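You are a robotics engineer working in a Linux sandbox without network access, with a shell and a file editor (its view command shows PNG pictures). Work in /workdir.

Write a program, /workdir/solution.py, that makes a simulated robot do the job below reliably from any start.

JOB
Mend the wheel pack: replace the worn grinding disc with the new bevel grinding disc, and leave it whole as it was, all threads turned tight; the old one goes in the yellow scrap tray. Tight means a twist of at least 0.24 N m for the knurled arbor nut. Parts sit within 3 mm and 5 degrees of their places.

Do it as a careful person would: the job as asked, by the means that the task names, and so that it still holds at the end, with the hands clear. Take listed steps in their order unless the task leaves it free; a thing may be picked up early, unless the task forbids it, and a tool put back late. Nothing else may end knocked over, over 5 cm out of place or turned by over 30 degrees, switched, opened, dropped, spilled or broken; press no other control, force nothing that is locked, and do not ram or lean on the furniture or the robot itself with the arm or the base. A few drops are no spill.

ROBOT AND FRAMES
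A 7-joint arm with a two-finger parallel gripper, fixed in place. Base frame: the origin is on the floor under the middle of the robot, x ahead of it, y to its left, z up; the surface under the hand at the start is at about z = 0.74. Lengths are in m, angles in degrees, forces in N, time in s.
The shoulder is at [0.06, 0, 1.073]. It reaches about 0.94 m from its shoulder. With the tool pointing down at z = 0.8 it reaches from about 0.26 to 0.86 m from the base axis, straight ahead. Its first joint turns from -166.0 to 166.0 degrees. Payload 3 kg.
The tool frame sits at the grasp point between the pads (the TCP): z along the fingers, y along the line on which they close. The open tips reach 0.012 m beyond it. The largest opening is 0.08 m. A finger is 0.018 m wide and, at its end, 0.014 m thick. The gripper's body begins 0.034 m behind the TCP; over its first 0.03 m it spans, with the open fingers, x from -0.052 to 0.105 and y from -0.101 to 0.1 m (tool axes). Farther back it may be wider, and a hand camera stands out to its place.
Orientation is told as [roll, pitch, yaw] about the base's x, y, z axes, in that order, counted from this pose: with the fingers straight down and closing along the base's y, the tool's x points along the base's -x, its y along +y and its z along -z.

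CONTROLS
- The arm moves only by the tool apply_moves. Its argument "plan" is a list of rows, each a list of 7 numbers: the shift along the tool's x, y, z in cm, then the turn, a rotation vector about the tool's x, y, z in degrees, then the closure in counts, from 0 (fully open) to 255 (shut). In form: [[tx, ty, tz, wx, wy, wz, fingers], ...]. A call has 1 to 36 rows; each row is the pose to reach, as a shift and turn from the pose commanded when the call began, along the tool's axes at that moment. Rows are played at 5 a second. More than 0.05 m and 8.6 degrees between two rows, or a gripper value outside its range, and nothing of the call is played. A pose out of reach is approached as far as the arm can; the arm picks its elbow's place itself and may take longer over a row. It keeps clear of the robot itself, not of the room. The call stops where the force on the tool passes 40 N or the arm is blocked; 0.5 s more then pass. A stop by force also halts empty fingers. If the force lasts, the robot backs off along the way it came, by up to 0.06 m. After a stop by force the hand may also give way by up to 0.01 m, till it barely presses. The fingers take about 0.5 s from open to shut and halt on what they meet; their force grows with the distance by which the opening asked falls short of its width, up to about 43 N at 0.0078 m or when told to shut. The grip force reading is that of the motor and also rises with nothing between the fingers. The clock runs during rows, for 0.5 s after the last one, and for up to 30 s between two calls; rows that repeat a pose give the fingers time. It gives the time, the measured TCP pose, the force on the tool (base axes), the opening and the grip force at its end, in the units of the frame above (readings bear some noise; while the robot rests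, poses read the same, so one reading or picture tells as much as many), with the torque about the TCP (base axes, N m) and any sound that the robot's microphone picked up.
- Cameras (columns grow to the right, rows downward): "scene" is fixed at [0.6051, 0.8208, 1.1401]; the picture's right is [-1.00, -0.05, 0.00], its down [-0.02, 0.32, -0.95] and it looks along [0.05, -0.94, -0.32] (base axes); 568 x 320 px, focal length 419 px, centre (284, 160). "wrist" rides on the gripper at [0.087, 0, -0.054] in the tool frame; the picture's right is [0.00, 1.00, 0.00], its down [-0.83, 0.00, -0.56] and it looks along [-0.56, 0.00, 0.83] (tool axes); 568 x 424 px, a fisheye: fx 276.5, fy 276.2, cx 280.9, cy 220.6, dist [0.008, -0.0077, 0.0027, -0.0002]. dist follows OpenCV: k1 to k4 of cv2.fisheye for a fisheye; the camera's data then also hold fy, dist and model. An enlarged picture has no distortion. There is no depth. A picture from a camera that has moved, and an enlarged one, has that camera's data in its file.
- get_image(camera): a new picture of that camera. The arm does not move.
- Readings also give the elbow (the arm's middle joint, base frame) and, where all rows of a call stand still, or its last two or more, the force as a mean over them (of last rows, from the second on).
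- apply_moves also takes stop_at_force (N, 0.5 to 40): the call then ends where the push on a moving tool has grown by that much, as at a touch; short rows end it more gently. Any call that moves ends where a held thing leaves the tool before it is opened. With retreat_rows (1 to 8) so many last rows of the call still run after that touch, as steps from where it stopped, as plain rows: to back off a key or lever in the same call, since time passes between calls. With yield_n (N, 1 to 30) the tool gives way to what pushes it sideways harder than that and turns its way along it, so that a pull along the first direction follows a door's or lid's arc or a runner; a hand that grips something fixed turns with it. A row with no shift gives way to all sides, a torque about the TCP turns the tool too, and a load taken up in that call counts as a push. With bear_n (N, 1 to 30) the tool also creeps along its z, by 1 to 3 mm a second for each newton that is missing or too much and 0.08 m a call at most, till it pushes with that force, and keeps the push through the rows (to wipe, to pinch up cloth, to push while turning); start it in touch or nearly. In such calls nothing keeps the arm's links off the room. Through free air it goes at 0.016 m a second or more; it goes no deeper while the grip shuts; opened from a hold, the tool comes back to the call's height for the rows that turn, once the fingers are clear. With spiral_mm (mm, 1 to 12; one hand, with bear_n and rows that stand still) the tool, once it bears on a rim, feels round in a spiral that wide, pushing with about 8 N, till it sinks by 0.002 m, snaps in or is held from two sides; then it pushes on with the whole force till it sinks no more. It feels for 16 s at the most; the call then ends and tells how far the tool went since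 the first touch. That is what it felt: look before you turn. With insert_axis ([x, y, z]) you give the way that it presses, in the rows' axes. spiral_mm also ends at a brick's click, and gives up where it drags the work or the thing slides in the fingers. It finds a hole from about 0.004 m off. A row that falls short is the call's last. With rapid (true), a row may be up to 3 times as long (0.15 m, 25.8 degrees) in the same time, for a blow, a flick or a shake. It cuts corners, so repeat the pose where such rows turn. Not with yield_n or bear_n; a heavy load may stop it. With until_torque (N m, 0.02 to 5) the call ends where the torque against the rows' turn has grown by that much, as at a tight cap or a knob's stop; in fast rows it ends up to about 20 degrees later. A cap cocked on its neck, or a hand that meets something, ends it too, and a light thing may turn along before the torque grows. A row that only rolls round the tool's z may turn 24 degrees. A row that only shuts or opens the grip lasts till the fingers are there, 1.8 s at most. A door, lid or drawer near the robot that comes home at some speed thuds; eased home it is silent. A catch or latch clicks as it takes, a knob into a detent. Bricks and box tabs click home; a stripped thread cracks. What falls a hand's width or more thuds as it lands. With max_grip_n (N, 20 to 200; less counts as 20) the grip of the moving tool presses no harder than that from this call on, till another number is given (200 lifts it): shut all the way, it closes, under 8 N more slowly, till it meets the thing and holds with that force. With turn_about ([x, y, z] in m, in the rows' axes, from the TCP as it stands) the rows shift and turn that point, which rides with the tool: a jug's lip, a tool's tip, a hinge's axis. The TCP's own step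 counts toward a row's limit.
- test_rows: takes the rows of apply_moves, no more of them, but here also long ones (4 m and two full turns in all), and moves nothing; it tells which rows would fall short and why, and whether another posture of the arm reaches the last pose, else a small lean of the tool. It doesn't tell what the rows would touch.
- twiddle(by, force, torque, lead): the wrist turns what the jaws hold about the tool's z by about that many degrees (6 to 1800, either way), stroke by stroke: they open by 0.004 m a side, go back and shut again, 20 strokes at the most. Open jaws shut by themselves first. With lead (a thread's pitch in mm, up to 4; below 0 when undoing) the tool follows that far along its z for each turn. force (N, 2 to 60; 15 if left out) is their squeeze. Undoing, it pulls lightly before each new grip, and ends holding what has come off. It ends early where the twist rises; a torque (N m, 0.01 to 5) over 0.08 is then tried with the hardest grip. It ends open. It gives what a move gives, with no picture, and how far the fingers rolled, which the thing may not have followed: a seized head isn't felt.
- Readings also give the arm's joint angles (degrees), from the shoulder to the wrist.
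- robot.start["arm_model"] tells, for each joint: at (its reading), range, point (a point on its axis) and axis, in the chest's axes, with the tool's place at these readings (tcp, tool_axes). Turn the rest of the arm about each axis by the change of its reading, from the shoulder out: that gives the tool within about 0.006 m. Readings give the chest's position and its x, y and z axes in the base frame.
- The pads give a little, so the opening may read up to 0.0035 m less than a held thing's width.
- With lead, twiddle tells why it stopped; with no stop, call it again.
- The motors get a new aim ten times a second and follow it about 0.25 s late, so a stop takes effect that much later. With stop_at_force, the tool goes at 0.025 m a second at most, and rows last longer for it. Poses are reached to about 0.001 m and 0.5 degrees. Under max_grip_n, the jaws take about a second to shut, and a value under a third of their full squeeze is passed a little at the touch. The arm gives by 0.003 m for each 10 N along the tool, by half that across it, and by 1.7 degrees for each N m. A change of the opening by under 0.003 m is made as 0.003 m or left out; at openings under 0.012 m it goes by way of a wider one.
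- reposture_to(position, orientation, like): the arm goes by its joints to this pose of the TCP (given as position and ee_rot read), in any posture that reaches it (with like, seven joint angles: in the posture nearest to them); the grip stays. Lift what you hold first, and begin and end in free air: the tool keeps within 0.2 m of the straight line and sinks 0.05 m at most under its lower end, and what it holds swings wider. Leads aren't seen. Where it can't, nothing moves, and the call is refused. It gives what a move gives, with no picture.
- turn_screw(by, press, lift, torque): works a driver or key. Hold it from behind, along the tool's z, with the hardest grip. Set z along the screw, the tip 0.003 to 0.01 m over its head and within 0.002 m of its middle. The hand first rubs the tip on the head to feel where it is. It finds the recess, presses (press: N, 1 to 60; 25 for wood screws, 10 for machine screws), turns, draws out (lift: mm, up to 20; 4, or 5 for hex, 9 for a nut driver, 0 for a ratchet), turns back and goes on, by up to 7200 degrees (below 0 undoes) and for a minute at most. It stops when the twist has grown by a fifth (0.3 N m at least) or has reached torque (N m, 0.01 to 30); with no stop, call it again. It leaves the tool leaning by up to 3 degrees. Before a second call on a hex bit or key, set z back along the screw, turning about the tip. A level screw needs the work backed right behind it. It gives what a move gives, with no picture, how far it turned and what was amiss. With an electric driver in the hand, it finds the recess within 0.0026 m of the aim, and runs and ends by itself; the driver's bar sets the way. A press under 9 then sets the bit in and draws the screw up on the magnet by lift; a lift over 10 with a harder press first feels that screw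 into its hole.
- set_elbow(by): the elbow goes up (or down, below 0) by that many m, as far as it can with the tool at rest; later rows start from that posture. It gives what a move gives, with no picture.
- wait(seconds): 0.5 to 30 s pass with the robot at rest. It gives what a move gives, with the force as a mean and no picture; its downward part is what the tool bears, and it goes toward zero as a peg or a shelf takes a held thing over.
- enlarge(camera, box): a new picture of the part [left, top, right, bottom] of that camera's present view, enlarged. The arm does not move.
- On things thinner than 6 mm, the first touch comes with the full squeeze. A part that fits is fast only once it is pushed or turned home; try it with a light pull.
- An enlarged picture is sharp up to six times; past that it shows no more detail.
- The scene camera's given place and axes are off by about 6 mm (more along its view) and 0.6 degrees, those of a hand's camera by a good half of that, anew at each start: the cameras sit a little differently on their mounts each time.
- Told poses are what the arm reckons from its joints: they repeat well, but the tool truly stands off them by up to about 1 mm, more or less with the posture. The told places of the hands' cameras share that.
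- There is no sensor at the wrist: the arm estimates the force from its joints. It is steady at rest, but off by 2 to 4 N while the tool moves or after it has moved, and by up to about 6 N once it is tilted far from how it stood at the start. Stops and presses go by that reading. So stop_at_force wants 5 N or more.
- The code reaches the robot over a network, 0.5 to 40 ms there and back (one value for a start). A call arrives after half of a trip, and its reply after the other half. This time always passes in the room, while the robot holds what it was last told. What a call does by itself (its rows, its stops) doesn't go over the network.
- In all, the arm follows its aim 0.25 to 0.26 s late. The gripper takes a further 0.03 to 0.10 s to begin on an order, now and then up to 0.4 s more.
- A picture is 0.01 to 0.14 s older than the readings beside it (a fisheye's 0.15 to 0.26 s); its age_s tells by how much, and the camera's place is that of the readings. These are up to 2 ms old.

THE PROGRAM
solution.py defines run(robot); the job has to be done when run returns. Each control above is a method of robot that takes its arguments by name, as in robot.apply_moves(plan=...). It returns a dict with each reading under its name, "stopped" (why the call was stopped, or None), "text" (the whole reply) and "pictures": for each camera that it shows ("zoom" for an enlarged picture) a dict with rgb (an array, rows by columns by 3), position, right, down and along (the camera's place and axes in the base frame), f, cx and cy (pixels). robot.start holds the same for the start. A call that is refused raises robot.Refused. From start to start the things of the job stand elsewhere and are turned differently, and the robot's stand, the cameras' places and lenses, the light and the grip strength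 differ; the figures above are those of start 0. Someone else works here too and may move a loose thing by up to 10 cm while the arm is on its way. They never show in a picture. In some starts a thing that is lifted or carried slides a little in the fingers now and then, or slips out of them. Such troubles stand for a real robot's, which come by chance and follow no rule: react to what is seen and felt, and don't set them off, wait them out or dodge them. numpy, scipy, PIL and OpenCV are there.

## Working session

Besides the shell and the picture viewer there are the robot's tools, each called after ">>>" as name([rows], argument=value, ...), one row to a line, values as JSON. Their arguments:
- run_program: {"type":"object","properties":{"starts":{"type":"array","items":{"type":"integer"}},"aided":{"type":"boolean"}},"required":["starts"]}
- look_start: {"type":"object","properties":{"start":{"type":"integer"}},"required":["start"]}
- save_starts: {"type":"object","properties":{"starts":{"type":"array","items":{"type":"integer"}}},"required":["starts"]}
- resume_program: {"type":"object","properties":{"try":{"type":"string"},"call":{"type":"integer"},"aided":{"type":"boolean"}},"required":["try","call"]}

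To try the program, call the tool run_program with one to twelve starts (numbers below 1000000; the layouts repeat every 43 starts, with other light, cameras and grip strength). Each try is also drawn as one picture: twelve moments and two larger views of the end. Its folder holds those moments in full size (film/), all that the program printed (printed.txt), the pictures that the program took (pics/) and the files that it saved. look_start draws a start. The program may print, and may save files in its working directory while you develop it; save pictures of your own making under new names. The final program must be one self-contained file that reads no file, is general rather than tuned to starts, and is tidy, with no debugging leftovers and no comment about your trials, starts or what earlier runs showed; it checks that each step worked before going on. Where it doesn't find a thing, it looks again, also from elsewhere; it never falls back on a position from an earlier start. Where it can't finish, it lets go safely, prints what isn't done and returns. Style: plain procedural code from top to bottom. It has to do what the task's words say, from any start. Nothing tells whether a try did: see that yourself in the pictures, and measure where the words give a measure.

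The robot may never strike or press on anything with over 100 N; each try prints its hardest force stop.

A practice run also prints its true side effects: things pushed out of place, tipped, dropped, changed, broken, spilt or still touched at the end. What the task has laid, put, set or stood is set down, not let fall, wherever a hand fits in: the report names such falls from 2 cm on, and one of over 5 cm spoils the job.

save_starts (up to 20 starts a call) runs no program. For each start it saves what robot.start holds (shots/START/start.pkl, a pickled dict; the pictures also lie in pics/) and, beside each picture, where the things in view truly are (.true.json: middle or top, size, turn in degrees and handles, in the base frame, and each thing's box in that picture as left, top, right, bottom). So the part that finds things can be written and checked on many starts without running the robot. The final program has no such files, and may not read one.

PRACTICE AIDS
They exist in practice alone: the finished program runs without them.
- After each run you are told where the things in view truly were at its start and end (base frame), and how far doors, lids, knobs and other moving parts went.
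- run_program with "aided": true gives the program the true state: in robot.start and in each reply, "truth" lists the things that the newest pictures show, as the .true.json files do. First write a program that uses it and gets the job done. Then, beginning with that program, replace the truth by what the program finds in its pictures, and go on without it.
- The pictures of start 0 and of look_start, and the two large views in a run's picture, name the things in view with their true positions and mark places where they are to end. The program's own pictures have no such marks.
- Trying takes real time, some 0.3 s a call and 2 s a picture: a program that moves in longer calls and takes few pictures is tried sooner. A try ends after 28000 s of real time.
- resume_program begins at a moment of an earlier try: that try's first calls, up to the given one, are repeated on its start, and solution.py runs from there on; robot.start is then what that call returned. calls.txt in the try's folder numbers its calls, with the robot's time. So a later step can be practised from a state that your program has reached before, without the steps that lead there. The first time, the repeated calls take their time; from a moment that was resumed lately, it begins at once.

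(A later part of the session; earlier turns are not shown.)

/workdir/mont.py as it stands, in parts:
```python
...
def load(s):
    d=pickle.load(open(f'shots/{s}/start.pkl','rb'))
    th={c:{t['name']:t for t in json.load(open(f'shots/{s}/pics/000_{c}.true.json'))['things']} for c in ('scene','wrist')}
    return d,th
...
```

```bash
cd /workdir && ls -la . src v runs | head -150
```

```text
.:
total 84
drwxr-xr-x  8 agent agent 4096 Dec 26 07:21 .
drwxr-xr-x 22 root  root  4096 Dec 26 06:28 ..
-rw-r--r--  1 agent agent 3262 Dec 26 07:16 dev.py
-rw-r--r--  1 agent agent 1764 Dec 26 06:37 lib0.py
-rw-r--r--  1 agent agent  607 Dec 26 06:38 m.py
-rw-r--r--  1 agent agent 1224 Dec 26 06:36 mont.py
drwxr-xr-x  2 agent agent 4096 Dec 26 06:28 pics
drwxr-xr-x 16 agent agent 4096 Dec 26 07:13 runs
drwxr-xr-x 48 agent agent 4096 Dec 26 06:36 shots
-rw-r--r--  1 agent agent 3533 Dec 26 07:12 solution.py
drwxr-xr-x  2 agent agent 4096 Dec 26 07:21 src
drwxr-xr-x  3 agent agent 4096 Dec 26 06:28 start0
-rw-r--r--  1 agent agent 1718 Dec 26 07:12 t1.py
-rw-r--r--  1 agent agent 1588 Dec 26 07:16 t2.py
-rw-r--r--  1 agent agent 1846 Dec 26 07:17 t3.py
-rw-r--r--  1 agent agent 2899 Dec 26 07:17 t4.py
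-rw-r--r--  1 agent agent  765 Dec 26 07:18 t5.py
-rw-r--r--  1 agent agent 1780 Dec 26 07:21 t6.py
-rw-r--r--  1 agent agent 1071 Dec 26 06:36 tab.py
drwxr-xr-x  2 agent agent 4096 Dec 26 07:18 v

runs:
total 64
drwxr-xr-x 16 agent agent 4096 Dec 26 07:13 .
drwxr-xr-x  8 agent agent 4096 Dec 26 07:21 ..
drwxr-xr-x  3 agent agent 4096 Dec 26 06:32 002_start1
drwxr-xr-x  4 agent agent 4096 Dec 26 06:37 005_start0
drwxr-xr-x  4 agent agent 4096 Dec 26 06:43 006_start0
drwxr-xr-x  4 agent agent 4096 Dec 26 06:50 007_start0
drwxr-xr-x  4 agent agent 4096 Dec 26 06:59 008_start0
drwxr-xr-x  4 agent agent 4096 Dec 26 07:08 009_start0
drwxr-xr-x  4 agent agent 4096 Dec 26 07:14 010_start10
drwxr-xr-x  4 agent agent 4096 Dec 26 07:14 010_start17
drwxr-xr-x  4 agent agent 4096 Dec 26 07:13 010_start28
drwxr-xr-x  4 agent agent 4096 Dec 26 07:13 010_start30
drwxr-xr-x  4 agent agent 4096 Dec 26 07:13 010_start32
drwxr-xr-x  4 agent agent 4096 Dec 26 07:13 010_start36
drwxr-xr-x  4 agent agent 4096 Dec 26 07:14 010_start41
drwxr-xr-x  4 agent agent 4096 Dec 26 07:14 010_start42

src:
total 24
drwxr-xr-x 2 agent agent 4096 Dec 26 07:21 .
drwxr-xr-x 8 agent agent 4096 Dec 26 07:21 ..
-rw-r--r-- 1 agent agent 2836 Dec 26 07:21 map.py
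-rw-r--r-- 1 agent agent 9554 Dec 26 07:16 vis.py

v:
total 15740
drwxr-xr-x 2 agent agent    4096 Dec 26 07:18 .
drwxr-xr-x 8 agent agent    4096 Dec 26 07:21 ..
-rw-r--r-- 1 agent agent 1721444 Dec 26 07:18 a.png
-rw-r--r-- 1 agent agent  689205 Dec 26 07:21 b.png
-rw-r--r-- 1 agent agent 1916407 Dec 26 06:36 disc.png
-rw-r--r-- 1 agent agent 3054181 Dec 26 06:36 scene0.png
-rw-r--r-- 1 agent agent 3000883 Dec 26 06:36 scene12.png
-rw-r--r-- 1 agent agent 3149287 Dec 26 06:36 scene24.png
-rw-r--r-- 1 agent agent 2564857 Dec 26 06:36 scene36.png
```

```bash
cd /workdir && cat src/vis.py && cat src/map.py && cat lib0.py
```

```text
# ---------------------------------------------------------------- pictures

def project(cam, points):
    """Pixels (u, v) of base-frame points."""
    d = np.asarray(points, float) - cam["position"]
    x, y, z = d @ cam["right"], d @ cam["down"], d @ cam["along"]
    if cam.get("model") == "fisheye":
        r = np.maximum(np.hypot(x, y), 1e-9)
        a = np.arctan2(r, z)
        k = cam["dist"]
        scale = a * (1 + a * a * (k[0] + a * a * (k[1] + a * a * (k[2] + a * a * k[3])))) / r
    else:
        scale = 1 / np.maximum(z, 1e-3)
    return np.stack([cam["cx"] + cam["f"] * x * scale,
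                     cam["cy"] + cam.get("fy", cam["f"]) * y * scale], -1)


def sample(image, uv, outside=0.0):
    """Bilinear values of an image at pixels of shape (n, m, 2)."""
    uv = np.asarray(uv, np.float32)
    return cv2.remap(image, uv[..., 0], uv[..., 1], cv2.INTER_LINEAR,
                     borderMode=cv2.BORDER_CONSTANT, borderValue=(outside,) * 4)


def clear_view(cam):
    """Mask of the pixels that neither the hand nor the lens's rim hides."""
    rows, cols = cam["rgb"].shape[:2]
    mask = np.zeros((rows, cols), np.uint8)
    mask[3:-3, 3:-3] = 1
    if "tool" not in cam:
        return mask
    tcp, axes, opening = cam["tool"]
    if cam.get("model") == "fisheye":
        v, u = np.mgrid[:rows, :cols]
        mask[np.hypot(u - cam["cx"], v - cam["cy"]) > 1.0 * cam["f"]] = 0
    half = opening / 2
    blocks = [[(x, y, -0.036) for x in (-0.05, 0.034) for y in np.linspace(-0.1, 0.1, 21)]]
    for side in (-1, 1):
        tip = [(x, side * (half + y), z) for x in (-0.011, 0.011)
               for y in (-0.001, 0.017) for z in (-0.009, 0.0135)]
        root = [(x, side * (half + y), z) for x in (-0.013, 0.013)
                for y, z in ((0.006, -0.008), (0.02, 0.0), (0.014, -0.036), (0.036, -0.022), (0.036, -0.036))]
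        blocks += [tip, root]
    for block in blocks:
        uv = np.clip(project(cam, tcp + np.array(block) @ axes.T), -2e4, 2e4)
        if block is blocks[0]:
            edge = uv[21:]
            cv2.fillPoly(mask, [np.int32(np.vstack([edge, edge[::-1] + (0, 2e3)]))], 0)
        else:
            cv2.fillConvexPoly(mask, cv2.convexHull(np.int32(uv)), 0)
    return mask


def prepare(cam):
    """Adds the channels in which things are sought: log brightness and log colour ratios."""
    logs = np.log(cv2.GaussianBlur(cam["rgb"].astype(np.float32), (0, 0), 0.8) + 8)
    cam["clear"] = clear_view(cam)
    red, blue = logs[..., 0] - logs[..., 1], logs[..., 2] - logs[..., 1]
    neutral = (cam["clear"] > 0) & (np.hypot(red, blue) < 0.3)
    if neutral.sum() < 100:
        neutral = cam["clear"] > 0
    cam["red"] = red - np.median(red[neutral])
    cam["blue"] = blue - np.median(blue[neutral])
    cam["grey"] = logs.mean(2) - np.median(logs.mean(2)[neutral])
    return cam


def axis_frame(axis):
    """Two unit vectors across an axis."""
    a = np.cross(axis, (1.0, 0, 0) if abs(axis[0]) < 0.8 else (0, 1.0, 0))
    a /= np.linalg.norm(a)
    return a, np.cross(axis, a)


def ring_points(cam, shape, foot, axis):
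    """Points on those edges of a round part that the camera can see.

    Gives their offsets from the foot, their outward normals in the picture and their ring numbers.
    """
    a, b = axis_frame(axis)
    offsets, normals, numbers = [], [], []
    for number, (radius, height, faces, _, _) in enumerate(shape["rings"]):
        turn = np.linspace(0, 2 * np.pi, int(24 + 2400 * radius), endpoint=False)
        out = np.outer(np.cos(turn), a) + np.outer(np.sin(turn), b)
        offset = radius * out + height * axis
        eye = cam["position"] - foot - offset
        eye /= np.linalg.norm(eye, axis=1, keepdims=True)
        facing = [np.cos(np.radians(f)) * (out * eye).sum(1) + np.sin(np.radians(f)) * (eye @ axis)
                  for f in faces]
        if len(facing) == 1:
            seen = facing[0] > 0.15
        else:
            seen = (np.maximum(*facing) > 0.06) & (np.minimum(*facing) < -0.06)
        for cover_radius, cover_height in shape["covers"]:
            if cover_height > height + 1e-4:
                rise = (cover_height - height) / np.maximum(eye @ axis, 0.05)
                passing = offset + rise[:, None] * eye - cover_height * axis
                seen &= np.linalg.norm(passing, axis=1) > cover_radius
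        uv = project(cam, foot + offset)
        along = project(cam, foot + offset + 1e-4 * np.cross(axis, out)) - uv
        normal = along[:, ::-1] * (1, -1) / np.linalg.norm(along, axis=1, keepdims=True)
        normal *= np.sign(((project(cam, foot + offset + 1e-4 * out) - uv) * normal).sum(1))[:, None]
        seen &= sample(cam["clear"], uv[None])[0] > 0
        offsets.append(offset[seen])
        normals.append(normal[seen])
        numbers.append(np.full(seen.sum(), number))
    return np.vstack(offsets), np.vstack(normals), np.concatenate(numbers)


def edge_steps(cam, shape, uv, normals, numbers, shifts, gap):
    """Step of each ring's own channel across its edge, at the given shifts along the normals."""
    steps = np.zeros((len(uv), len(shifts)), np.float32)
    spots = uv[:, None] + shifts[None, :, None] * normals[:, None]
    for number, (_, _, _, channel, sign) in enumerate(shape["rings"]):
        own = numbers == number
        if own.any():
            reach = gap * normals[own][:, None]
            step = sample(cam[channel], spots[own] + reach, np.nan) - sample(cam[channel], spots[own] - reach, np.nan)
            steps[own] = np.nan_to_num(step * sign if sign else np.abs(step))
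    return steps


def fit_rings(cam, shape, foot, axis, tilts, windows=(3, 2, 1.2, 0.8, 0.6, 0.6)):
    """Moves a round part until its edges lie on the picture's; the windows are in mm.

    Gives its foot, its axis and the share of its visible edges that were found.
    """
    share = 0.0
    for window in windows:
        offsets, normals, numbers = ring_points(cam, shape, foot, axis)
        if len(offsets) < 25:
            return foot, axis, 0.0
        uv = project(cam, foot + offsets)
        pixel = cam["f"] * 0.001 / np.linalg.norm(foot - cam["position"])
        shifts = np.linspace(-1, 1, 31) * max(window * pixel, 2.0)
        steps = edge_steps(cam, shape, uv, normals, numbers, shifts, max(1.2, 0.2 * pixel))
        best = np.argmax(steps * (1 - 0.4 * (shifts / shifts[-1]) ** 2), 1)
        strength = steps[np.arange(len(uv)), best]
        peak = np.maximum(steps - 0.6 * strength[:, None], 0) * (np.abs(shifts - shifts[best][:, None]) < 2.5)
        miss = (peak * shifts).sum(1) / (peak.sum(1) + 1e-9) / pixel
        found = (strength > 0.04) & (best > 0) & (best < len(shifts) - 1)
        share = np.mean(found & (np.abs(miss) < 0.3))
        a, b = axis_frame(axis)
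        moves = [0.001 * e for e in np.eye(3)]
        if tilts:
            moves += [np.cross(e, offsets) * np.radians(1) for e in (a, b)]
        slope = np.stack([((project(cam, foot + offsets + 0.1 * m) - uv) * normals).sum(1) * 10 / pixel
                          for m in moves], 1)
        change = np.zeros(len(moves))
        for spread in (window, window / 2, window / 4):
            weight = found * np.minimum(strength / 0.15, 1) / (1 + ((miss - slope @ change) / spread) ** 2) ** 2
            change = np.linalg.solve(slope.T @ (weight[:, None] * slope) + 0.01 * np.eye(len(moves)),
                                     slope.T @ (weight * miss))
        foot = foot + 0.001 * change[:3]
        if tilts:
            axis = Rotation.from_rotvec(np.radians(change[3] * a + change[4] * b)).apply(axis)
        DEBUG.update(uv=uv, normals=normals, numbers=numbers, miss=miss, found=found, pixel=pixel, strength=strength)
    return foot, axis, share


def best_shifts(cam, shape, foot, axis, reach, count):
    """The places across the line of sight, within reach of the foot, where the edges match best."""
    offsets, normals, numbers = ring_points(cam, shape, foot, axis)
    if len(offsets) < 25:
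        return []
    sight = (foot - cam["position"]) / np.linalg.norm(foot - cam["position"])
    a, b = axis_frame(sight)
    ticks = np.arange(-reach, reach + 1e-6, 0.0007)
    grid = (ticks[:, None, None] * a + ticks[None, :, None] * b).reshape(-1, 3)
    uv = project(cam, foot + offsets)
    slide = project(cam, foot + grid) - project(cam, foot)
    gap = max(1.5, cam["f"] * 0.0007 / np.linalg.norm(foot - cam["position"]))
    score = np.zeros(len(grid))
    for number, (_, _, _, channel, sign) in enumerate(shape["rings"]):
        own = numbers == number
        if own.any():
            spots = uv[own][None] + slide[:, None]
            step = (sample(cam[channel], spots + gap * normals[own], np.nan)
                    - sample(cam[channel], spots - gap * normals[own], np.nan))
            score += np.clip(np.nan_to_num(step * sign if sign else np.abs(step)), 0, 0.3).sum(1)
    score = score.reshape(len(ticks), -1)
    peaks = np.flatnonzero(score == ndimage.maximum_filter(score, 5))
    return [foot + grid[i] for i in peaks[np.argsort(-score.flat[peaks])][:count]]


def locate(cam, shape, foot, axes, reach, tilts):
    """Best fit of a round part near a guessed foot, begun from each of the given axes."""
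    best = (foot, axes[0], 0.0)
    for axis in axes:
        for start in best_shifts(cam, shape, foot, axis, reach, 2):
            fit = fit_rings(cam, shape, start, axis, tilts)
            if fit[2] > best[2]:
                best = fit
    return fit_rings(cam, shape, best[0], best[1], tilts, (0.8, 0.6, 0.6)) if best[2] else best
# ---------------------------------------------------------------- the table from above

def ground(middle, z, half=0.5):
    """A square grid of points at height z, CELL apart."""
    ticks = np.arange(-half, half + 1e-6, CELL)
    return np.stack(np.broadcast_arrays(middle[0] + ticks[None, :], middle[1] + ticks[:, None], z), -1)


def from_above(cam, channel, grid):
    """A channel of the picture laid on a grid; NaN where the grid isn't seen."""
    uv = project(cam, grid)
    return np.where(sample(cam["clear"], uv) > 0, sample(cam[channel], uv), np.nan).astype(np.float32)


def match_sides(views, grid, sides, angles, cap):
    """Best place for a set of straight edges: (middle, angle, score from 0 to 1).

    A side is (axis of its normal, offset along it, its middle, its length, weight) in the thing's
    own axes; the weight is above 0 where the view rises along that axis.
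    """
    slopes = []
    for view in views:
        slopes.append([np.roll(view, -2, axis) - np.roll(view, 2, axis) for axis in (1, 0)])
    seen = np.isfinite(slopes).all(1, keepdims=True)
    slopes = np.where(seen, slopes, 0)
    slopes *= np.minimum(1, cap / (np.linalg.norm(slopes, axis=1, keepdims=True) + 1e-6)) / cap
    gx, gy = np.float32(slopes.sum(0) / np.maximum(seen.sum(0), 1))
    size = len(grid)
    centre = (size - 1) / 2
    full = sum(abs(w) * length for _, _, middle, length, w in sides if middle == 0)

    def best_at(angle):
        c, s = np.cos(np.radians(angle)), np.sin(np.radians(angle))
        back = np.array([[c, -s, centre * (1 - c + s)], [s, c, centre * (1 - s - c)]])
        turned = [cv2.warpAffine(np.float32(g), back, (size, size), flags=cv2.INTER_LINEAR | cv2.WARP_INVERSE_MAP)
                  for g in (c * gx + s * gy, c * gy - s * gx)]
        score = 0
        for axis, offset, middle, length, weight in sides:
            cells = int(length / CELL) | 1
            line = cv2.blur(turned[axis], (cells, 1) if axis else (1, cells), borderType=cv2.BORDER_CONSTANT)
            shift = (middle, offset) if axis else (offset, middle)
            move = np.array([[1, 0, -shift[0] / CELL], [0, 1, -shift[1] / CELL]])
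            score = score + weight * length / full * cv2.warpAffine(line, move, (size, size))
        _, top, _, (u, v) = cv2.minMaxLoc(cv2.GaussianBlur(score, (0, 0), 1.0))
        return grid[0, 0, :2] + CELL * (back @ (u, v, 1)), angle, top

    rough = max((best_at(angle) for angle in angles), key=lambda found: found[2])
    return max((best_at(rough[1] + d) for d in np.arange(-2, 2.1, 0.5)), key=lambda found: found[2])


def rectangle(length, width):
    """The sides of a rectangle that is brighter than its ground."""
    return [(0, -length / 2, 0, width, 1), (0, length / 2, 0, width, -1),
            (1, -width / 2, 0, length, 1), (1, width / 2, 0, length, -1)]
import numpy as np, cv2, pickle
from scipy.spatial.transform import Rotation as Rot
R0=np.diag([-1.,1,-1])
def rot_of(e): return Rot.from_euler('xyz',e,degrees=True).as_matrix()@R0
def ori(yaw,pitch=0): return Rot.from_euler('z',yaw,degrees=True).as_matrix()@Rot.from_euler('y',pitch,degrees=True).as_matrix()@R0
S={}
def note(r,tag=''):
    S['r']=r
    print(tag,'t',r['time_s'],'p',r['position'],r['ee_rot'],'F',r['ft_force'],'T',r['ft_torque'],'o',r['opening'],r['gripper_force'],'st',r['stopped'],list(r.get('pictures',{})))
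    return r
def go(robot,p,R=None,g=None,step=0.03,rstep=7,hold=0,tag='go',**kw):
    r=S['r']; p0=np.array(r['position']); Ra=rot_of(r['ee_rot'])
    if R is None: R=Ra
    if g is None: g=S.get('g',0)
    S['g']=g
    d=Ra.T@(np.array(p)-p0); w=Rot.from_matrix(Ra.T@R).as_rotvec(degrees=True)
    n=int(max(1,np.ceil(np.linalg.norm(d)/step),np.ceil(np.linalg.norm(w)/rstep)))
    rows=[[*(d*100*k/n),*(w*k/n),g] for k in range(1,n+1)]
    rows+= [rows[-1]]*hold
    return note(robot.apply_moves(plan=[[float(x) for x in q] for q in rows],**kw),tag)
def truth(r,name):
    for t in r['truth']:
        if t['name']==name: return t
def proj(cam,P):
    P=np.atleast_2d(P)-cam['position']
    x,y,z=P@cam['right'],P@cam['down'],P@cam['along']
    if cam.get('model')=='fisheye':
        r=np.hypot(x,y); th=np.arctan2(r,z); k=cam['dist']
        td=th*(1+k[0]*th**2+k[1]*th**4+k[2]*th**6+k[3]*th**8)/np.maximum(r,1e-12)
        return np.stack([cam['cx']+cam['f']*x*td,cam['cy']+cam['fy']*y*td],-1)
    return np.stack([cam['cx']+cam['f']*x/z,cam['cy']+cam.get('fy',cam['f'])*y/z],-1)
def zoom(robot,name,cam,P,half):
    u,v=proj(cam,P)[0]
    return robot.enlarge(camera=name,box=[int(u-half),int(v-half),int(u+half),int(v+half)])
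```

```bash
cd /workdir && cat dev.py t6.py t3.py solution.py mont.py m.py
```

```text
import numpy as np, cv2, json, pickle, glob, time
from scipy import ndimage, optimize
from scipy.spatial.transform import Rotation
np.set_printoptions(precision=4,suppress=True,linewidth=200)
DEBUG={}
exec(open('src/vis.py').read())
UP=np.array([0,0,1.])
R0=np.diag([-1.,1,-1])
def rd(f,opening=.08):
    c=json.load(open(f[:-4]+'.json')); c={k:(np.array(v) if isinstance(v,list) else v) for k,v in c.items()}
    c['rgb']=cv2.imread(f)[:,:,::-1].copy()
    if c['along'] is not None and abs(c['position'][2])<1.3 and ('wrist' in f or c['rgb'].shape[0]!=320):
        M=np.array([[0,1,0],[-.8264,0,-.563],[-.563,0,.8264]]).T
        R=np.stack([c['right'],c['down'],c['along']],1)@M.T
        c['tool']=(c['position']-R@[.0875,-.0008,-.0531],R,opening)
    return prepare(c)
def draw(c):
    im=c['rgb'][:,:,::-1].copy(); im[c['clear']==0]//=2; D=DEBUG
    for (u,v),n,m,f in zip(D['uv'],D['normals'],D['miss'],D['found']):
        cv2.circle(im,(int(u*8),int(v*8)),14,(0,255,0) if f and abs(m)<.3 else (0,0,255),-1,cv2.LINE_AA,3)
    return im
def res():
    D=DEBUG; return ' '.join('%d:%+.2f(%d/%d)'%(k,np.median(D['miss'][(D['numbers']==k)&D['found']]) if ((D['numbers']==k)&D['found']).any() else 0,((D['numbers']==k)&D['found']&(abs(D['miss'])<.3)).sum(),(D['numbers']==k).sum()) for k in np.unique(D['numbers']))
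def tile(ims,cols,H,out='v/a.png'):
    ims=[cv2.resize(i,(H,H),interpolation=cv2.INTER_AREA) for i in ims]
    while len(ims)%cols: ims.append(ims[0]*0)
    cv2.imwrite(out,np.vstack([np.hstack(ims[i:i+cols]) for i in range(0,len(ims),cols)]))
def truths(s):
    th={}
    for c in ('scene','wrist'):
        for t in json.load(open(f'shots/{s%43}/pics/000_{c}.true.json'))['things']: th[t['name']]=t
    return th
def shape_fit(items,make,x0,names,iters=4):
    # items: (cam,foot,axis,tilts); joint fit of dimensions
    x=np.array(x0,float); poses=[(f,a) for _,f,a,_ in items]
    for it in range(iters):
        sh=make(x); obs=[]
        for i,(c,_,_,tl) in enumerate(items):
            f,a,q=locate(c,sh,poses[i][0],[poses[i][1]],.008 if it==0 else .002,tl); poses[i]=(f,a); D=dict(DEBUG)
            k=D['found']; pts=D['uv']+D['normals']*(D['miss']*D['pixel'])[:,None]
            obs.append((pts[k],D['numbers'][k],D['pixel']))
        def fun(y):
            sh=make(y[:len(x)]); out=[]
            for i,(c,_,_,tl) in enumerate(items):
                p=y[len(x)+5*i:len(x)+5*i+5]; a,b=axis_frame(poses[i][1])
                ax=Rotation.from_rotvec(np.radians(p[3]*a+p[4]*b)*tl).apply(poses[i][1]); f=poses[i][0]+p[:3]*1e-3
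                pts,num,px=obs[i]; d=np.outer((pts[:,0]-c['cx'])/c['f'],c['right'])+np.outer((pts[:,1]-c['cy'])/c['f'],c['down'])+c['along']
                rr=np.array([r[0] for r in sh['rings']])[num]; hh=np.array([r[1] for r in sh['rings']])[num]
                t=(hh-(c['position']-f)@ax)/(d@ax); P=c['position']+t[:,None]*d-f-hh[:,None]*ax
                out+= [(np.linalg.norm(P,axis=1)-rr)*1e3,p*.01]
            return np.concatenate(out+[(y[:len(x)]-x0)*.1])
        o=optimize.least_squares(fun,np.r_[x,np.zeros(5*len(items))],loss='cauchy',f_scale=.1,max_nfev=30); x=o.x[:len(x)]
        print(dict(zip(names,np.round(x,2).tolist())),'mad',np.median(abs(o.fun)).round(3))
    return x,poses
from dev import *
CELL=.002
exec(open('src/map.py').read())
ims=[]
for s in (28,30,32,36,41,42,17,10):
    T={}
    for d in pickle.load(open(f'runs/010_start{s}/data.pkl','rb')):
        for t in d[-1] or []: T[t['name']]=t
    if s==17: print({n:T[n] for n in ('peg board','leaflet','blue sealing cap','scrap tray')})
    A=np.array(truths(s)['grinding arbor']['centre']); cams=[rd(f) for f in sorted(glob.glob(f'runs/010_start{s}/pics/*wrist.png'))[1:4]]
    t0=time.time(); G=ground(A,.746); b=match_sides([from_above(c,'grey',G) for c in cams],G,rectangle(*T['peg board']['size'][:2]) if 0 else rectangle(.23,.16),range(0,180,3),.25)
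    G=ground(A,.762); t=match_sides([-from_above(c,'blue',G) for c in cams],G,rectangle(.14,.12),range(0,180,4),.6)
    G=ground(A,.742); az=np.degrees(np.arctan2(A[1],A[0]-.06))
    l=match_sides([from_above(c,'grey',G) for c in cams],G,[(0,0,0,.40,1),(0,0,.27,.12,-2),(0,0,-.27,.12,-2)],np.arange(az-60,az+60,2),.25)
    print(s,round(time.time()-t0,1))
    for n,x in (('peg board',b),('scrap tray',t),('leaflet',l)):
        e=(x[0]-T[n]['centre'][:2]) if n in T else np.zeros(2); a=np.radians(x[1])
        print('   ',n,x[0],round(x[1],1),round(x[2],2),(np.array([e@[np.cos(a),np.sin(a)],e@[-np.sin(a),np.cos(a)]])*1e3).round(0),T.get(n,{}).get('yaw'))
    a=np.radians(b[1]); tx=np.arange(-.14,.14,.0007); P=np.stack(np.broadcast_arrays(b[0][0]+tx[None]*np.cos(a)-tx[:,None]*np.sin(a),b[0][1]+tx[None]*np.sin(a)+tx[:,None]*np.cos(a),.754),-1)
    c=rd(sorted(glob.glob(f'runs/010_start{s}/pics/*wrist.png'))[3]); im=sample(c['rgb'],project(c,P))[:,:,::-1].copy()
    for x in (-.07,0,.07):
        for y in (-.04,.04): cv2.circle(im,(int((x+.14)/.0007),int((y+.14)/.0007)),20,(0,0,255),1)
    ims.append(im)
tile(ims,4,300,'v/b.png')
from dev import *
def nut(x):
    r,zt,rb,rs=np.array(x)*1e-3
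    return dict(rings=[(r,zt,(0,90),'grey',1),(rb,0.0005,(-90,0),'grey',1),(rs,.016,(90,),'grey',-1)],covers=[])
DISC=dict(rings=[(.027,0,(-90,0),'blue',1),(.027,.0086,(0,46),'blue',1),(.0213,.014,(46,90),'blue',1),(.0161,.014,(90,),'blue',-1)],covers=[])
items=[];S=(28,30,32,36,41,42,17,10)
for s in S:
  for k in ('008','010','013','015','018'):
    items.append((rd(f'runs/010_start{s}/pics/{k}_zoom.png'),np.array(truths(s)['knurled arbor nut']['centre'])*[1,1,0]+[0,0,.888],UP,False))
def corrected(c,y):
    c=dict(c); p,R,o=c['tool']; Q=R@Rotation.from_rotvec(np.radians(y[3:6])).as_matrix()@R.T
    c['position']=c['position']+R@y[:3]*1e-3
    for k in ('right','down','along'): c[k]=Q@c[k]
    return c
for rb in (17,16.6):
  x,poses=shape_fit(items[:20:2],lambda x:nut(np.r_[x[0],x[1],rb,x[2]]),[16.1*rb/17,16.5,4.9],['r','zt','rs'],2)
  sh=nut([x[0],x[1],rb,x[2]])
  for i,s in enumerate(S):
    V=[]
    for c,f0,_,_ in items[5*i:5*i+5]:
        f,a,q=locate(c,sh,f0,[UP],.016,False); top=f+[0,0,.016]; V.append((c,project(c,top),np.linalg.norm(top-c['position'])))
    def fun(y):
        P=np.r_[y[6:8]*1e-3+f0[:2],.904]; out=[]
        for c,uv,d in V:
            out.append((project(corrected(c,y),P)-uv)/c['f']*d*1e3/.25)
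        return np.concatenate(out+[y[:3]/4,y[3:6]/.4])
    o=optimize.least_squares(fun,np.zeros(8)); y=o.x
    P=np.r_[y[6:8]*1e-3+f0[:2],.904]
    sc=[d/np.linalg.norm(P-corrected(c,y)['position']) for c,uv,d in V]
    c=corrected(rd(f'runs/010_start{s}/pics/021_zoom.png'),y); D=np.array(truths(s)['bevel grinding disc']['centre'])
    f,a,q=locate(c,DISC,D-[0,0,.007],[UP],.012,True)
    print(s,y.round(1),'res',(o.fun[:10]*.25).round(1),'scale',np.round(sc,3),'disc err',((f+.007*a-D)*1e3).round(1),np.degrees(np.arccos(a[2])).round(1))
import numpy as np, cv2, pickle
from scipy.spatial.transform import Rotation as Rot
R0=np.diag([-1.,1,-1])
def rot_of(e): return Rot.from_euler('xyz',e,degrees=True).as_matrix()@R0
def ori(yaw,pitch=0): return Rot.from_euler('z',yaw,degrees=True).as_matrix()@Rot.from_euler('y',pitch,degrees=True).as_matrix()@R0
S={}
def note(r,tag=''):
    S['r']=r
    print(tag,'t',r['time_s'],'p',r['position'],r['ee_rot'],'F',r['ft_force'],'T',r['ft_torque'],'o',r['opening'],r['gripper_force'],'st',r['stopped'],list(r.get('pictures',{})))
    return r
def go(robot,p,R=None,g=None,step=0.03,rstep=7,hold=0,tag='go',**kw):
    r=S['r']; p0=np.array(r['position']); Ra=rot_of(r['ee_rot'])
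    if R is None: R=Ra
    if g is None: g=S.get('g',0)
    S['g']=g
    d=Ra.T@(np.array(p)-p0); w=Rot.from_matrix(Ra.T@R).as_rotvec(degrees=True)
    n=int(max(1,np.ceil(np.linalg.norm(d)/step),np.ceil(np.linalg.norm(w)/rstep)))
    rows=[[*(d*100*k/n),*(w*k/n),g] for k in range(1,n+1)]
    rows+= [rows[-1]]*hold
    return note(robot.apply_moves(plan=[[float(x) for x in q] for q in rows],**kw),tag)
def truth(r,name):
    for t in r['truth']:
        if t['name']==name: return t
def proj(cam,P):
    P=np.atleast_2d(P)-cam['position']
    x,y,z=P@cam['right'],P@cam['down'],P@cam['along']
    if cam.get('model')=='fisheye':
        r=np.hypot(x,y); th=np.arctan2(r,z); k=cam['dist']
        td=th*(1+k[0]*th**2+k[1]*th**4+k[2]*th**6+k[3]*th**8)/np.maximum(r,1e-12)
        return np.stack([cam['cx']+cam['f']*x*td,cam['cy']+cam['fy']*y*td],-1)
    return np.stack([cam['cx']+cam['f']*x/z,cam['cy']+cam.get('fy',cam['f'])*y/z],-1)
def zoom(robot,name,cam,P,half):
    u,v=proj(cam,P)[0]
    return robot.enlarge(camera=name,box=[int(u-half),int(v-half),int(u+half),int(v+half)])
def run(robot):
    import builtins
    global print
    print=lambda *a,**k:None
    r=note(robot.start); out=[]
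    A=np.array(truth(r,'knurled arbor nut')['centre']); D=np.array(truth(r,'bevel grinding disc')['centre']); T=np.array(truth(r,'yellow scrap tray')['top'])
    sh=np.array([.06,0,0])
    az=lambda P:np.degrees(np.arctan2(P[1],P[0]-.06)); rr=lambda P:np.hypot(P[1],P[0]-.06)
    pol=lambda r,a,z:sh+[r*np.cos(np.radians(a)),r*np.sin(np.radians(a)),z]
    def keep(tag,z):
        p=list(z['pictures'].values())[0]; q={k:v for k,v in p.items() if k!='rgb'}
        out.append((tag,q,S['r']['position'],S['r']['ee_rot'],S['r']['joint angles'],z.get('truth'))); return p
    a=az(A)
    for k in (20,0,-20):
        go(robot,pol(max(.45,rr(A)-.14),a+k,1.06),ori(a+k),step=.04,hold=1); w=keep('survey',robot.get_image(camera='wrist'))
    def cam():
        r=S['r']; R=rot_of(r['ee_rot']); c=dict(w)
        c['position']=np.array(r['position'])+R@[.087,0,-.054]; c['right']=R@[0,1,0]; c['down']=R@[-.83,0,-.56]; c['along']=R@[-.56,0,.83]; return c
    def near(tag,P,rad):
        c=cam(); keep(tag,zoom(robot,'wrist',c,P,max(36,276*rad/np.linalg.norm(P-c['position']))))
    near('far',A,.05)
    for k,z in ((-45,.935),(45,.935),(135,.935),(45,.925)):
        go(robot,[A[0],A[1],z+.02*(k==-45)],ori(a+k),step=.04,hold=1); near('nut',A,.036)
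    go(robot,pol(rr(A)-.05,a,.98),ori(a),step=.04)
    go(robot,pol(min(.77,rr(D)),az(D),.96),ori(az(D)),step=.04,hold=1); near('disc',D,.05); keep('overdisc',robot.get_image(camera='wrist'))
    go(robot,pol(min(.76,rr(T)),az(T),.96),ori(az(T)),step=.04,hold=1); keep('overtray',robot.get_image(camera='wrist'))
    pickle.dump(out,open('data.pkl','wb'))
    builtins.print([t['name'] for t in out[1][-1]][8:])
import json,pickle,numpy as np,cv2
def load(s):
    d=pickle.load(open(f'shots/{s}/start.pkl','rb'))
    th={c:{t['name']:t for t in json.load(open(f'shots/{s}/pics/000_{c}.true.json'))['things']} for c in ('scene','wrist')}
    return d,th
if __name__=='__main__':
  for k in range(0,44,12):
    ims=[]
    for s in range(k,k+12):
        if s>45: ims.append(np.zeros((320,568,3),np.uint8)); continue
        d,th=load(s); im=d['pictures']['scene']['rgb'][:,:,::-1].copy()
        cv2.putText(im,str(s),(5,25),0,.8,(0,0,255),2); ims.append(im)
    cv2.imwrite(f'v/scene{k}.png',np.vstack([np.hstack(ims[i:i+3]) for i in range(0,12,3)]))
  ims=[]
  for s in range(48):
    if s>45: ims.append(np.zeros((200,200,3),np.uint8)); continue
    d,th=load(s); im=d['pictures']['scene']['rgb'][:,:,::-1]
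    b=th['scene'].get('bevel grinding disc',{}).get('box')
    if b is None: o=np.zeros((200,200,3),np.uint8)
    else:
        c=((b[0]+b[2])/2,(b[1]+b[3])/2)
        o=cv2.resize(cv2.getRectSubPix(np.ascontiguousarray(im),(66,66),c),(200,200),interpolation=cv2.INTER_CUBIC)
    cv2.putText(o,str(s),(5,25),0,.8,(0,0,255),2); ims.append(o)
  cv2.imwrite(f'v/disc.png',np.vstack([np.hstack(ims[i:i+8]) for i in range(0,48,8)]))
import sys,cv2,numpy as np
# m.py out cols height files...
out,cols,H=sys.argv[1],int(sys.argv[2]),int(sys.argv[3]); ims=[]
for f in sys.argv[4:]:
    im=cv2.imread(f); s=H/im.shape[0]; im=cv2.resize(im,None,fx=s,fy=s,interpolation=cv2.INTER_AREA if s<1 else cv2.INTER_CUBIC)
    cv2.putText(im,'/'.join(f.split('/')[-3::2])[:-4],(3,14),0,.45,(0,0,255),1); ims.append(im[:H])
W=max(i.shape[1] for i in ims)
ims=[np.pad(i,((0,H-i.shape[0]),(0,W-i.shape[1]),(0,0))) for i in ims]
while len(ims)%cols: ims.append(ims[0]*0)
cv2.imwrite(out,np.vstack([np.hstack(ims[i:i+cols]) for i in range(0,len(ims),cols)]))
```

View /workdir/v/b.png

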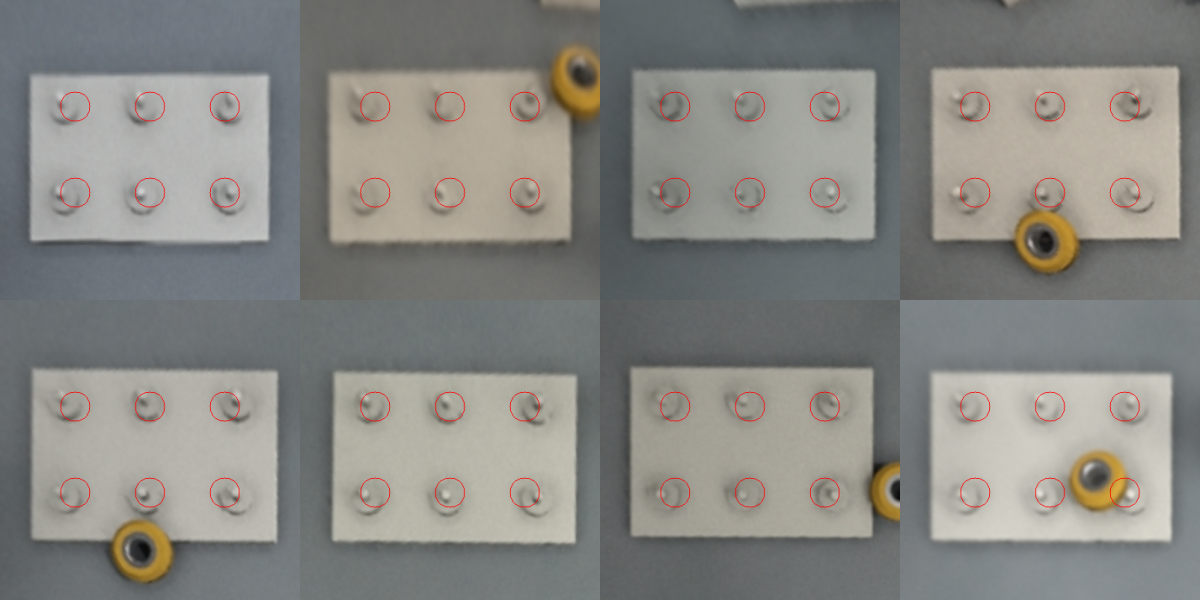

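View /workdir/start0/pics/000_scene.png

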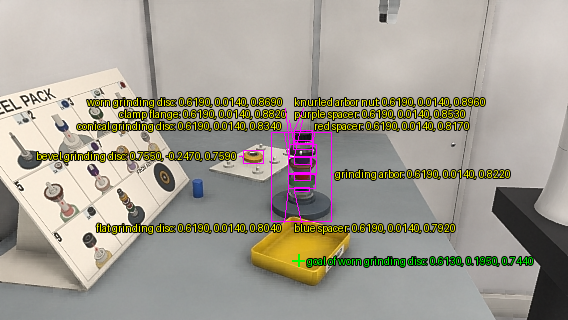

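```bash
cd /workdir && python m.py v/c.png 3 330 $(for s in 30 41 10; do ls runs/010_start$s/pics/*wrist.png | sed -n 2,4p; done) && python -c "
import pickle
d=pickle.load(open('shots/3/start.pkl','rb'))
print({k:(v if k!='pictures' else {c:{a:b for a,b in p.items() if a!='rgb'} for c,p in v.items()}) for k,v in d.items() if k!='text'})
"; cat shots/3/pics/000_scene.true.json | tr -d ' \n' | cut -c1-3500
```

```text
{'stopped': None, 'time_s': 0.0, 'position': [0.4775, 0.2905, 1.1531], 'ee_rot': [-0.1, 0.0, -0.1], 'ft_force': [0.0, 0.0, 0.0], 'ft_torque': [0.0, 0.0, 0.0], 'opening': 0.0801, 'gripper_force': 0.0, 'joint angles': [34.8, -9.3, 0.0, 117.0, 0.0, 72.4, 34.9], 'elbow': [0.0851, 0.0171, 1.3979], 'chest position': [0.0, 0.0001, 1.073], 'chest axes': [[1.0, 0.0, 0.0], [0.0, 1.0, 0.0], [0.0, 0.0, 1.0]], 'pictures': {'scene': {'position': array([-0.6118,  0.7329,  1.3856]), 'right': array([-0.2144, -0.9767,  0.    ]), 'down': array([-0.374 ,  0.0821, -0.9238]), 'along': array([ 0.9023, -0.1981, -0.3829]), 'f': 439.6, 'cx': 284.0, 'cy': 160.0, 'age_s': 0.033}, 'wrist': {'position': array([0.3914, 0.2898, 1.206 ]), 'right': array([1.e-03, 1.e+00, 2.e-04]), 'down': array([ 0.8273, -0.0009,  0.5618]), 'along': array([ 5.618e-01, -3.000e-04, -8.273e-01]), 'f': 276.5, 'cx': 280.9, 'cy': 220.6, 'fy': 276.2, 'dist': array([ 0.008 , -0.0077,  0.0027, -0.0002]), 'model': 'fisheye', 'age_s': 0.168}}, 'arm_model': {'at': [34.81, -9.34, 0.02, 117.02, -0.02, 72.38, 34.89], 'range': [[-164.0, 164.0], [-99.0, 99.0], [-164.0, 164.0], [6.0, 174.0], [-164.0, 164.0], [-33.0, 179.0], [-209.0, 119.0]], 'point': [[0.06, 0.0, 0.0], [0.06, 0.0, 0.0], [0.0179, -0.0293, 0.3118], [0.0847, 0.0172, 0.3252], [0.4056, 0.2405, 0.2871], [0.4056, 0.2405, 0.2871], [0.4778, 0.2907, 0.18]], 'axis': [[0.0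, 0.0, 1.0], [-0.5708, 0.8211, 0.0], [-0.1332, -0.0926, 0.9868], [-0.5711, 0.8209, -0.0001], [0.7821, 0.5441, -0.3038], [-0.5712, 0.8208, -0.0003], [-0.0008, -0.001, -1.0]], 'slides': [False, False, False, False, False, False, False], 'tcp': [0.4777, 0.2906, 0.08], 'tool_axes': [[-1.0, 0.0011, 0.0008], [0.0011, 1.0, -0.001], [-0.0008, -0.001, -1.0]]}}
{"time_s":0.0,"things":[{"name":"grindingarbor","centre":[0.454,0.459,0.822],"size":[0.124,0.124,0.164],"yaw":-65.0,"tilt":0,"foot_top_z":[0.74,0.904],"box":[270,166,313,230]},{"name":"flatgrindingdisc","centre":[0.454,0.459,0.804],"size":[0.056,0.056,0.012],"yaw":-65.0,"tilt":0,"foot_top_z":[0.798,0.81],"box":[281,194,302,206]},{"name":"redspacer","centre":[0.454,0.459,0.817],"size":[0.032,0.032,0.014],"yaw":-65.0,"tilt":0,"foot_top_z":[0.81,0.824],"box":[286,195,297,200]},{"name":"conicalgrindingdisc","centre":[0.454,0.459,0.834],"size":[0.056,0.056,0.02],"yaw":-65.0,"tilt":0,"foot_top_z":[0.824,0.844],"box":[281,184,302,196]},{"name":"purplespacer","centre":[0.454,0.459,0.853],"size":[0.032,0.032,0.018],"yaw":-65.0,"tilt":0,"foot_top_z":[0.844,0.862],"box":[286,184,297,189]},{"name":"bevelgrindingdisc","centre":[0.696,0.308,0.761],"size":[0.054,0.054,0.014],"yaw":-140.0,"tilt":0,"foot_top_z":[0.754,0.768],"box":[309,169,325,178]},{"name":"clampflange","centre":[0.454,0.459,0.882],"size":[0.037,0.037,0.012],"yaw":-65.0,"tilt":0,"foot_top_z":[0.876,0.888],"box":[285,172,298,179]},{"name":"knurledarbornut","centre":[0.454,0.459,0.896],"size":[0.034,0.034,0.017],"yaw":-65.0,"tilt":0,"foot_top_z":[0.888,0.905],"box":[285,164,298,174]},{"name":"worngrindingdisc","centre":[0.454,0.459,0.869],"size":[0.054,0.054,0.014],"yaw":-65.0,"tilt":0,"foot_top_z":[0.862,0.876],"box":[282,174,301,185]},{"name":"yellowscraptray","top":[0.405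,0.67,0.744],"size":[0.134,0.114],"yaw":-68.0}]}
```

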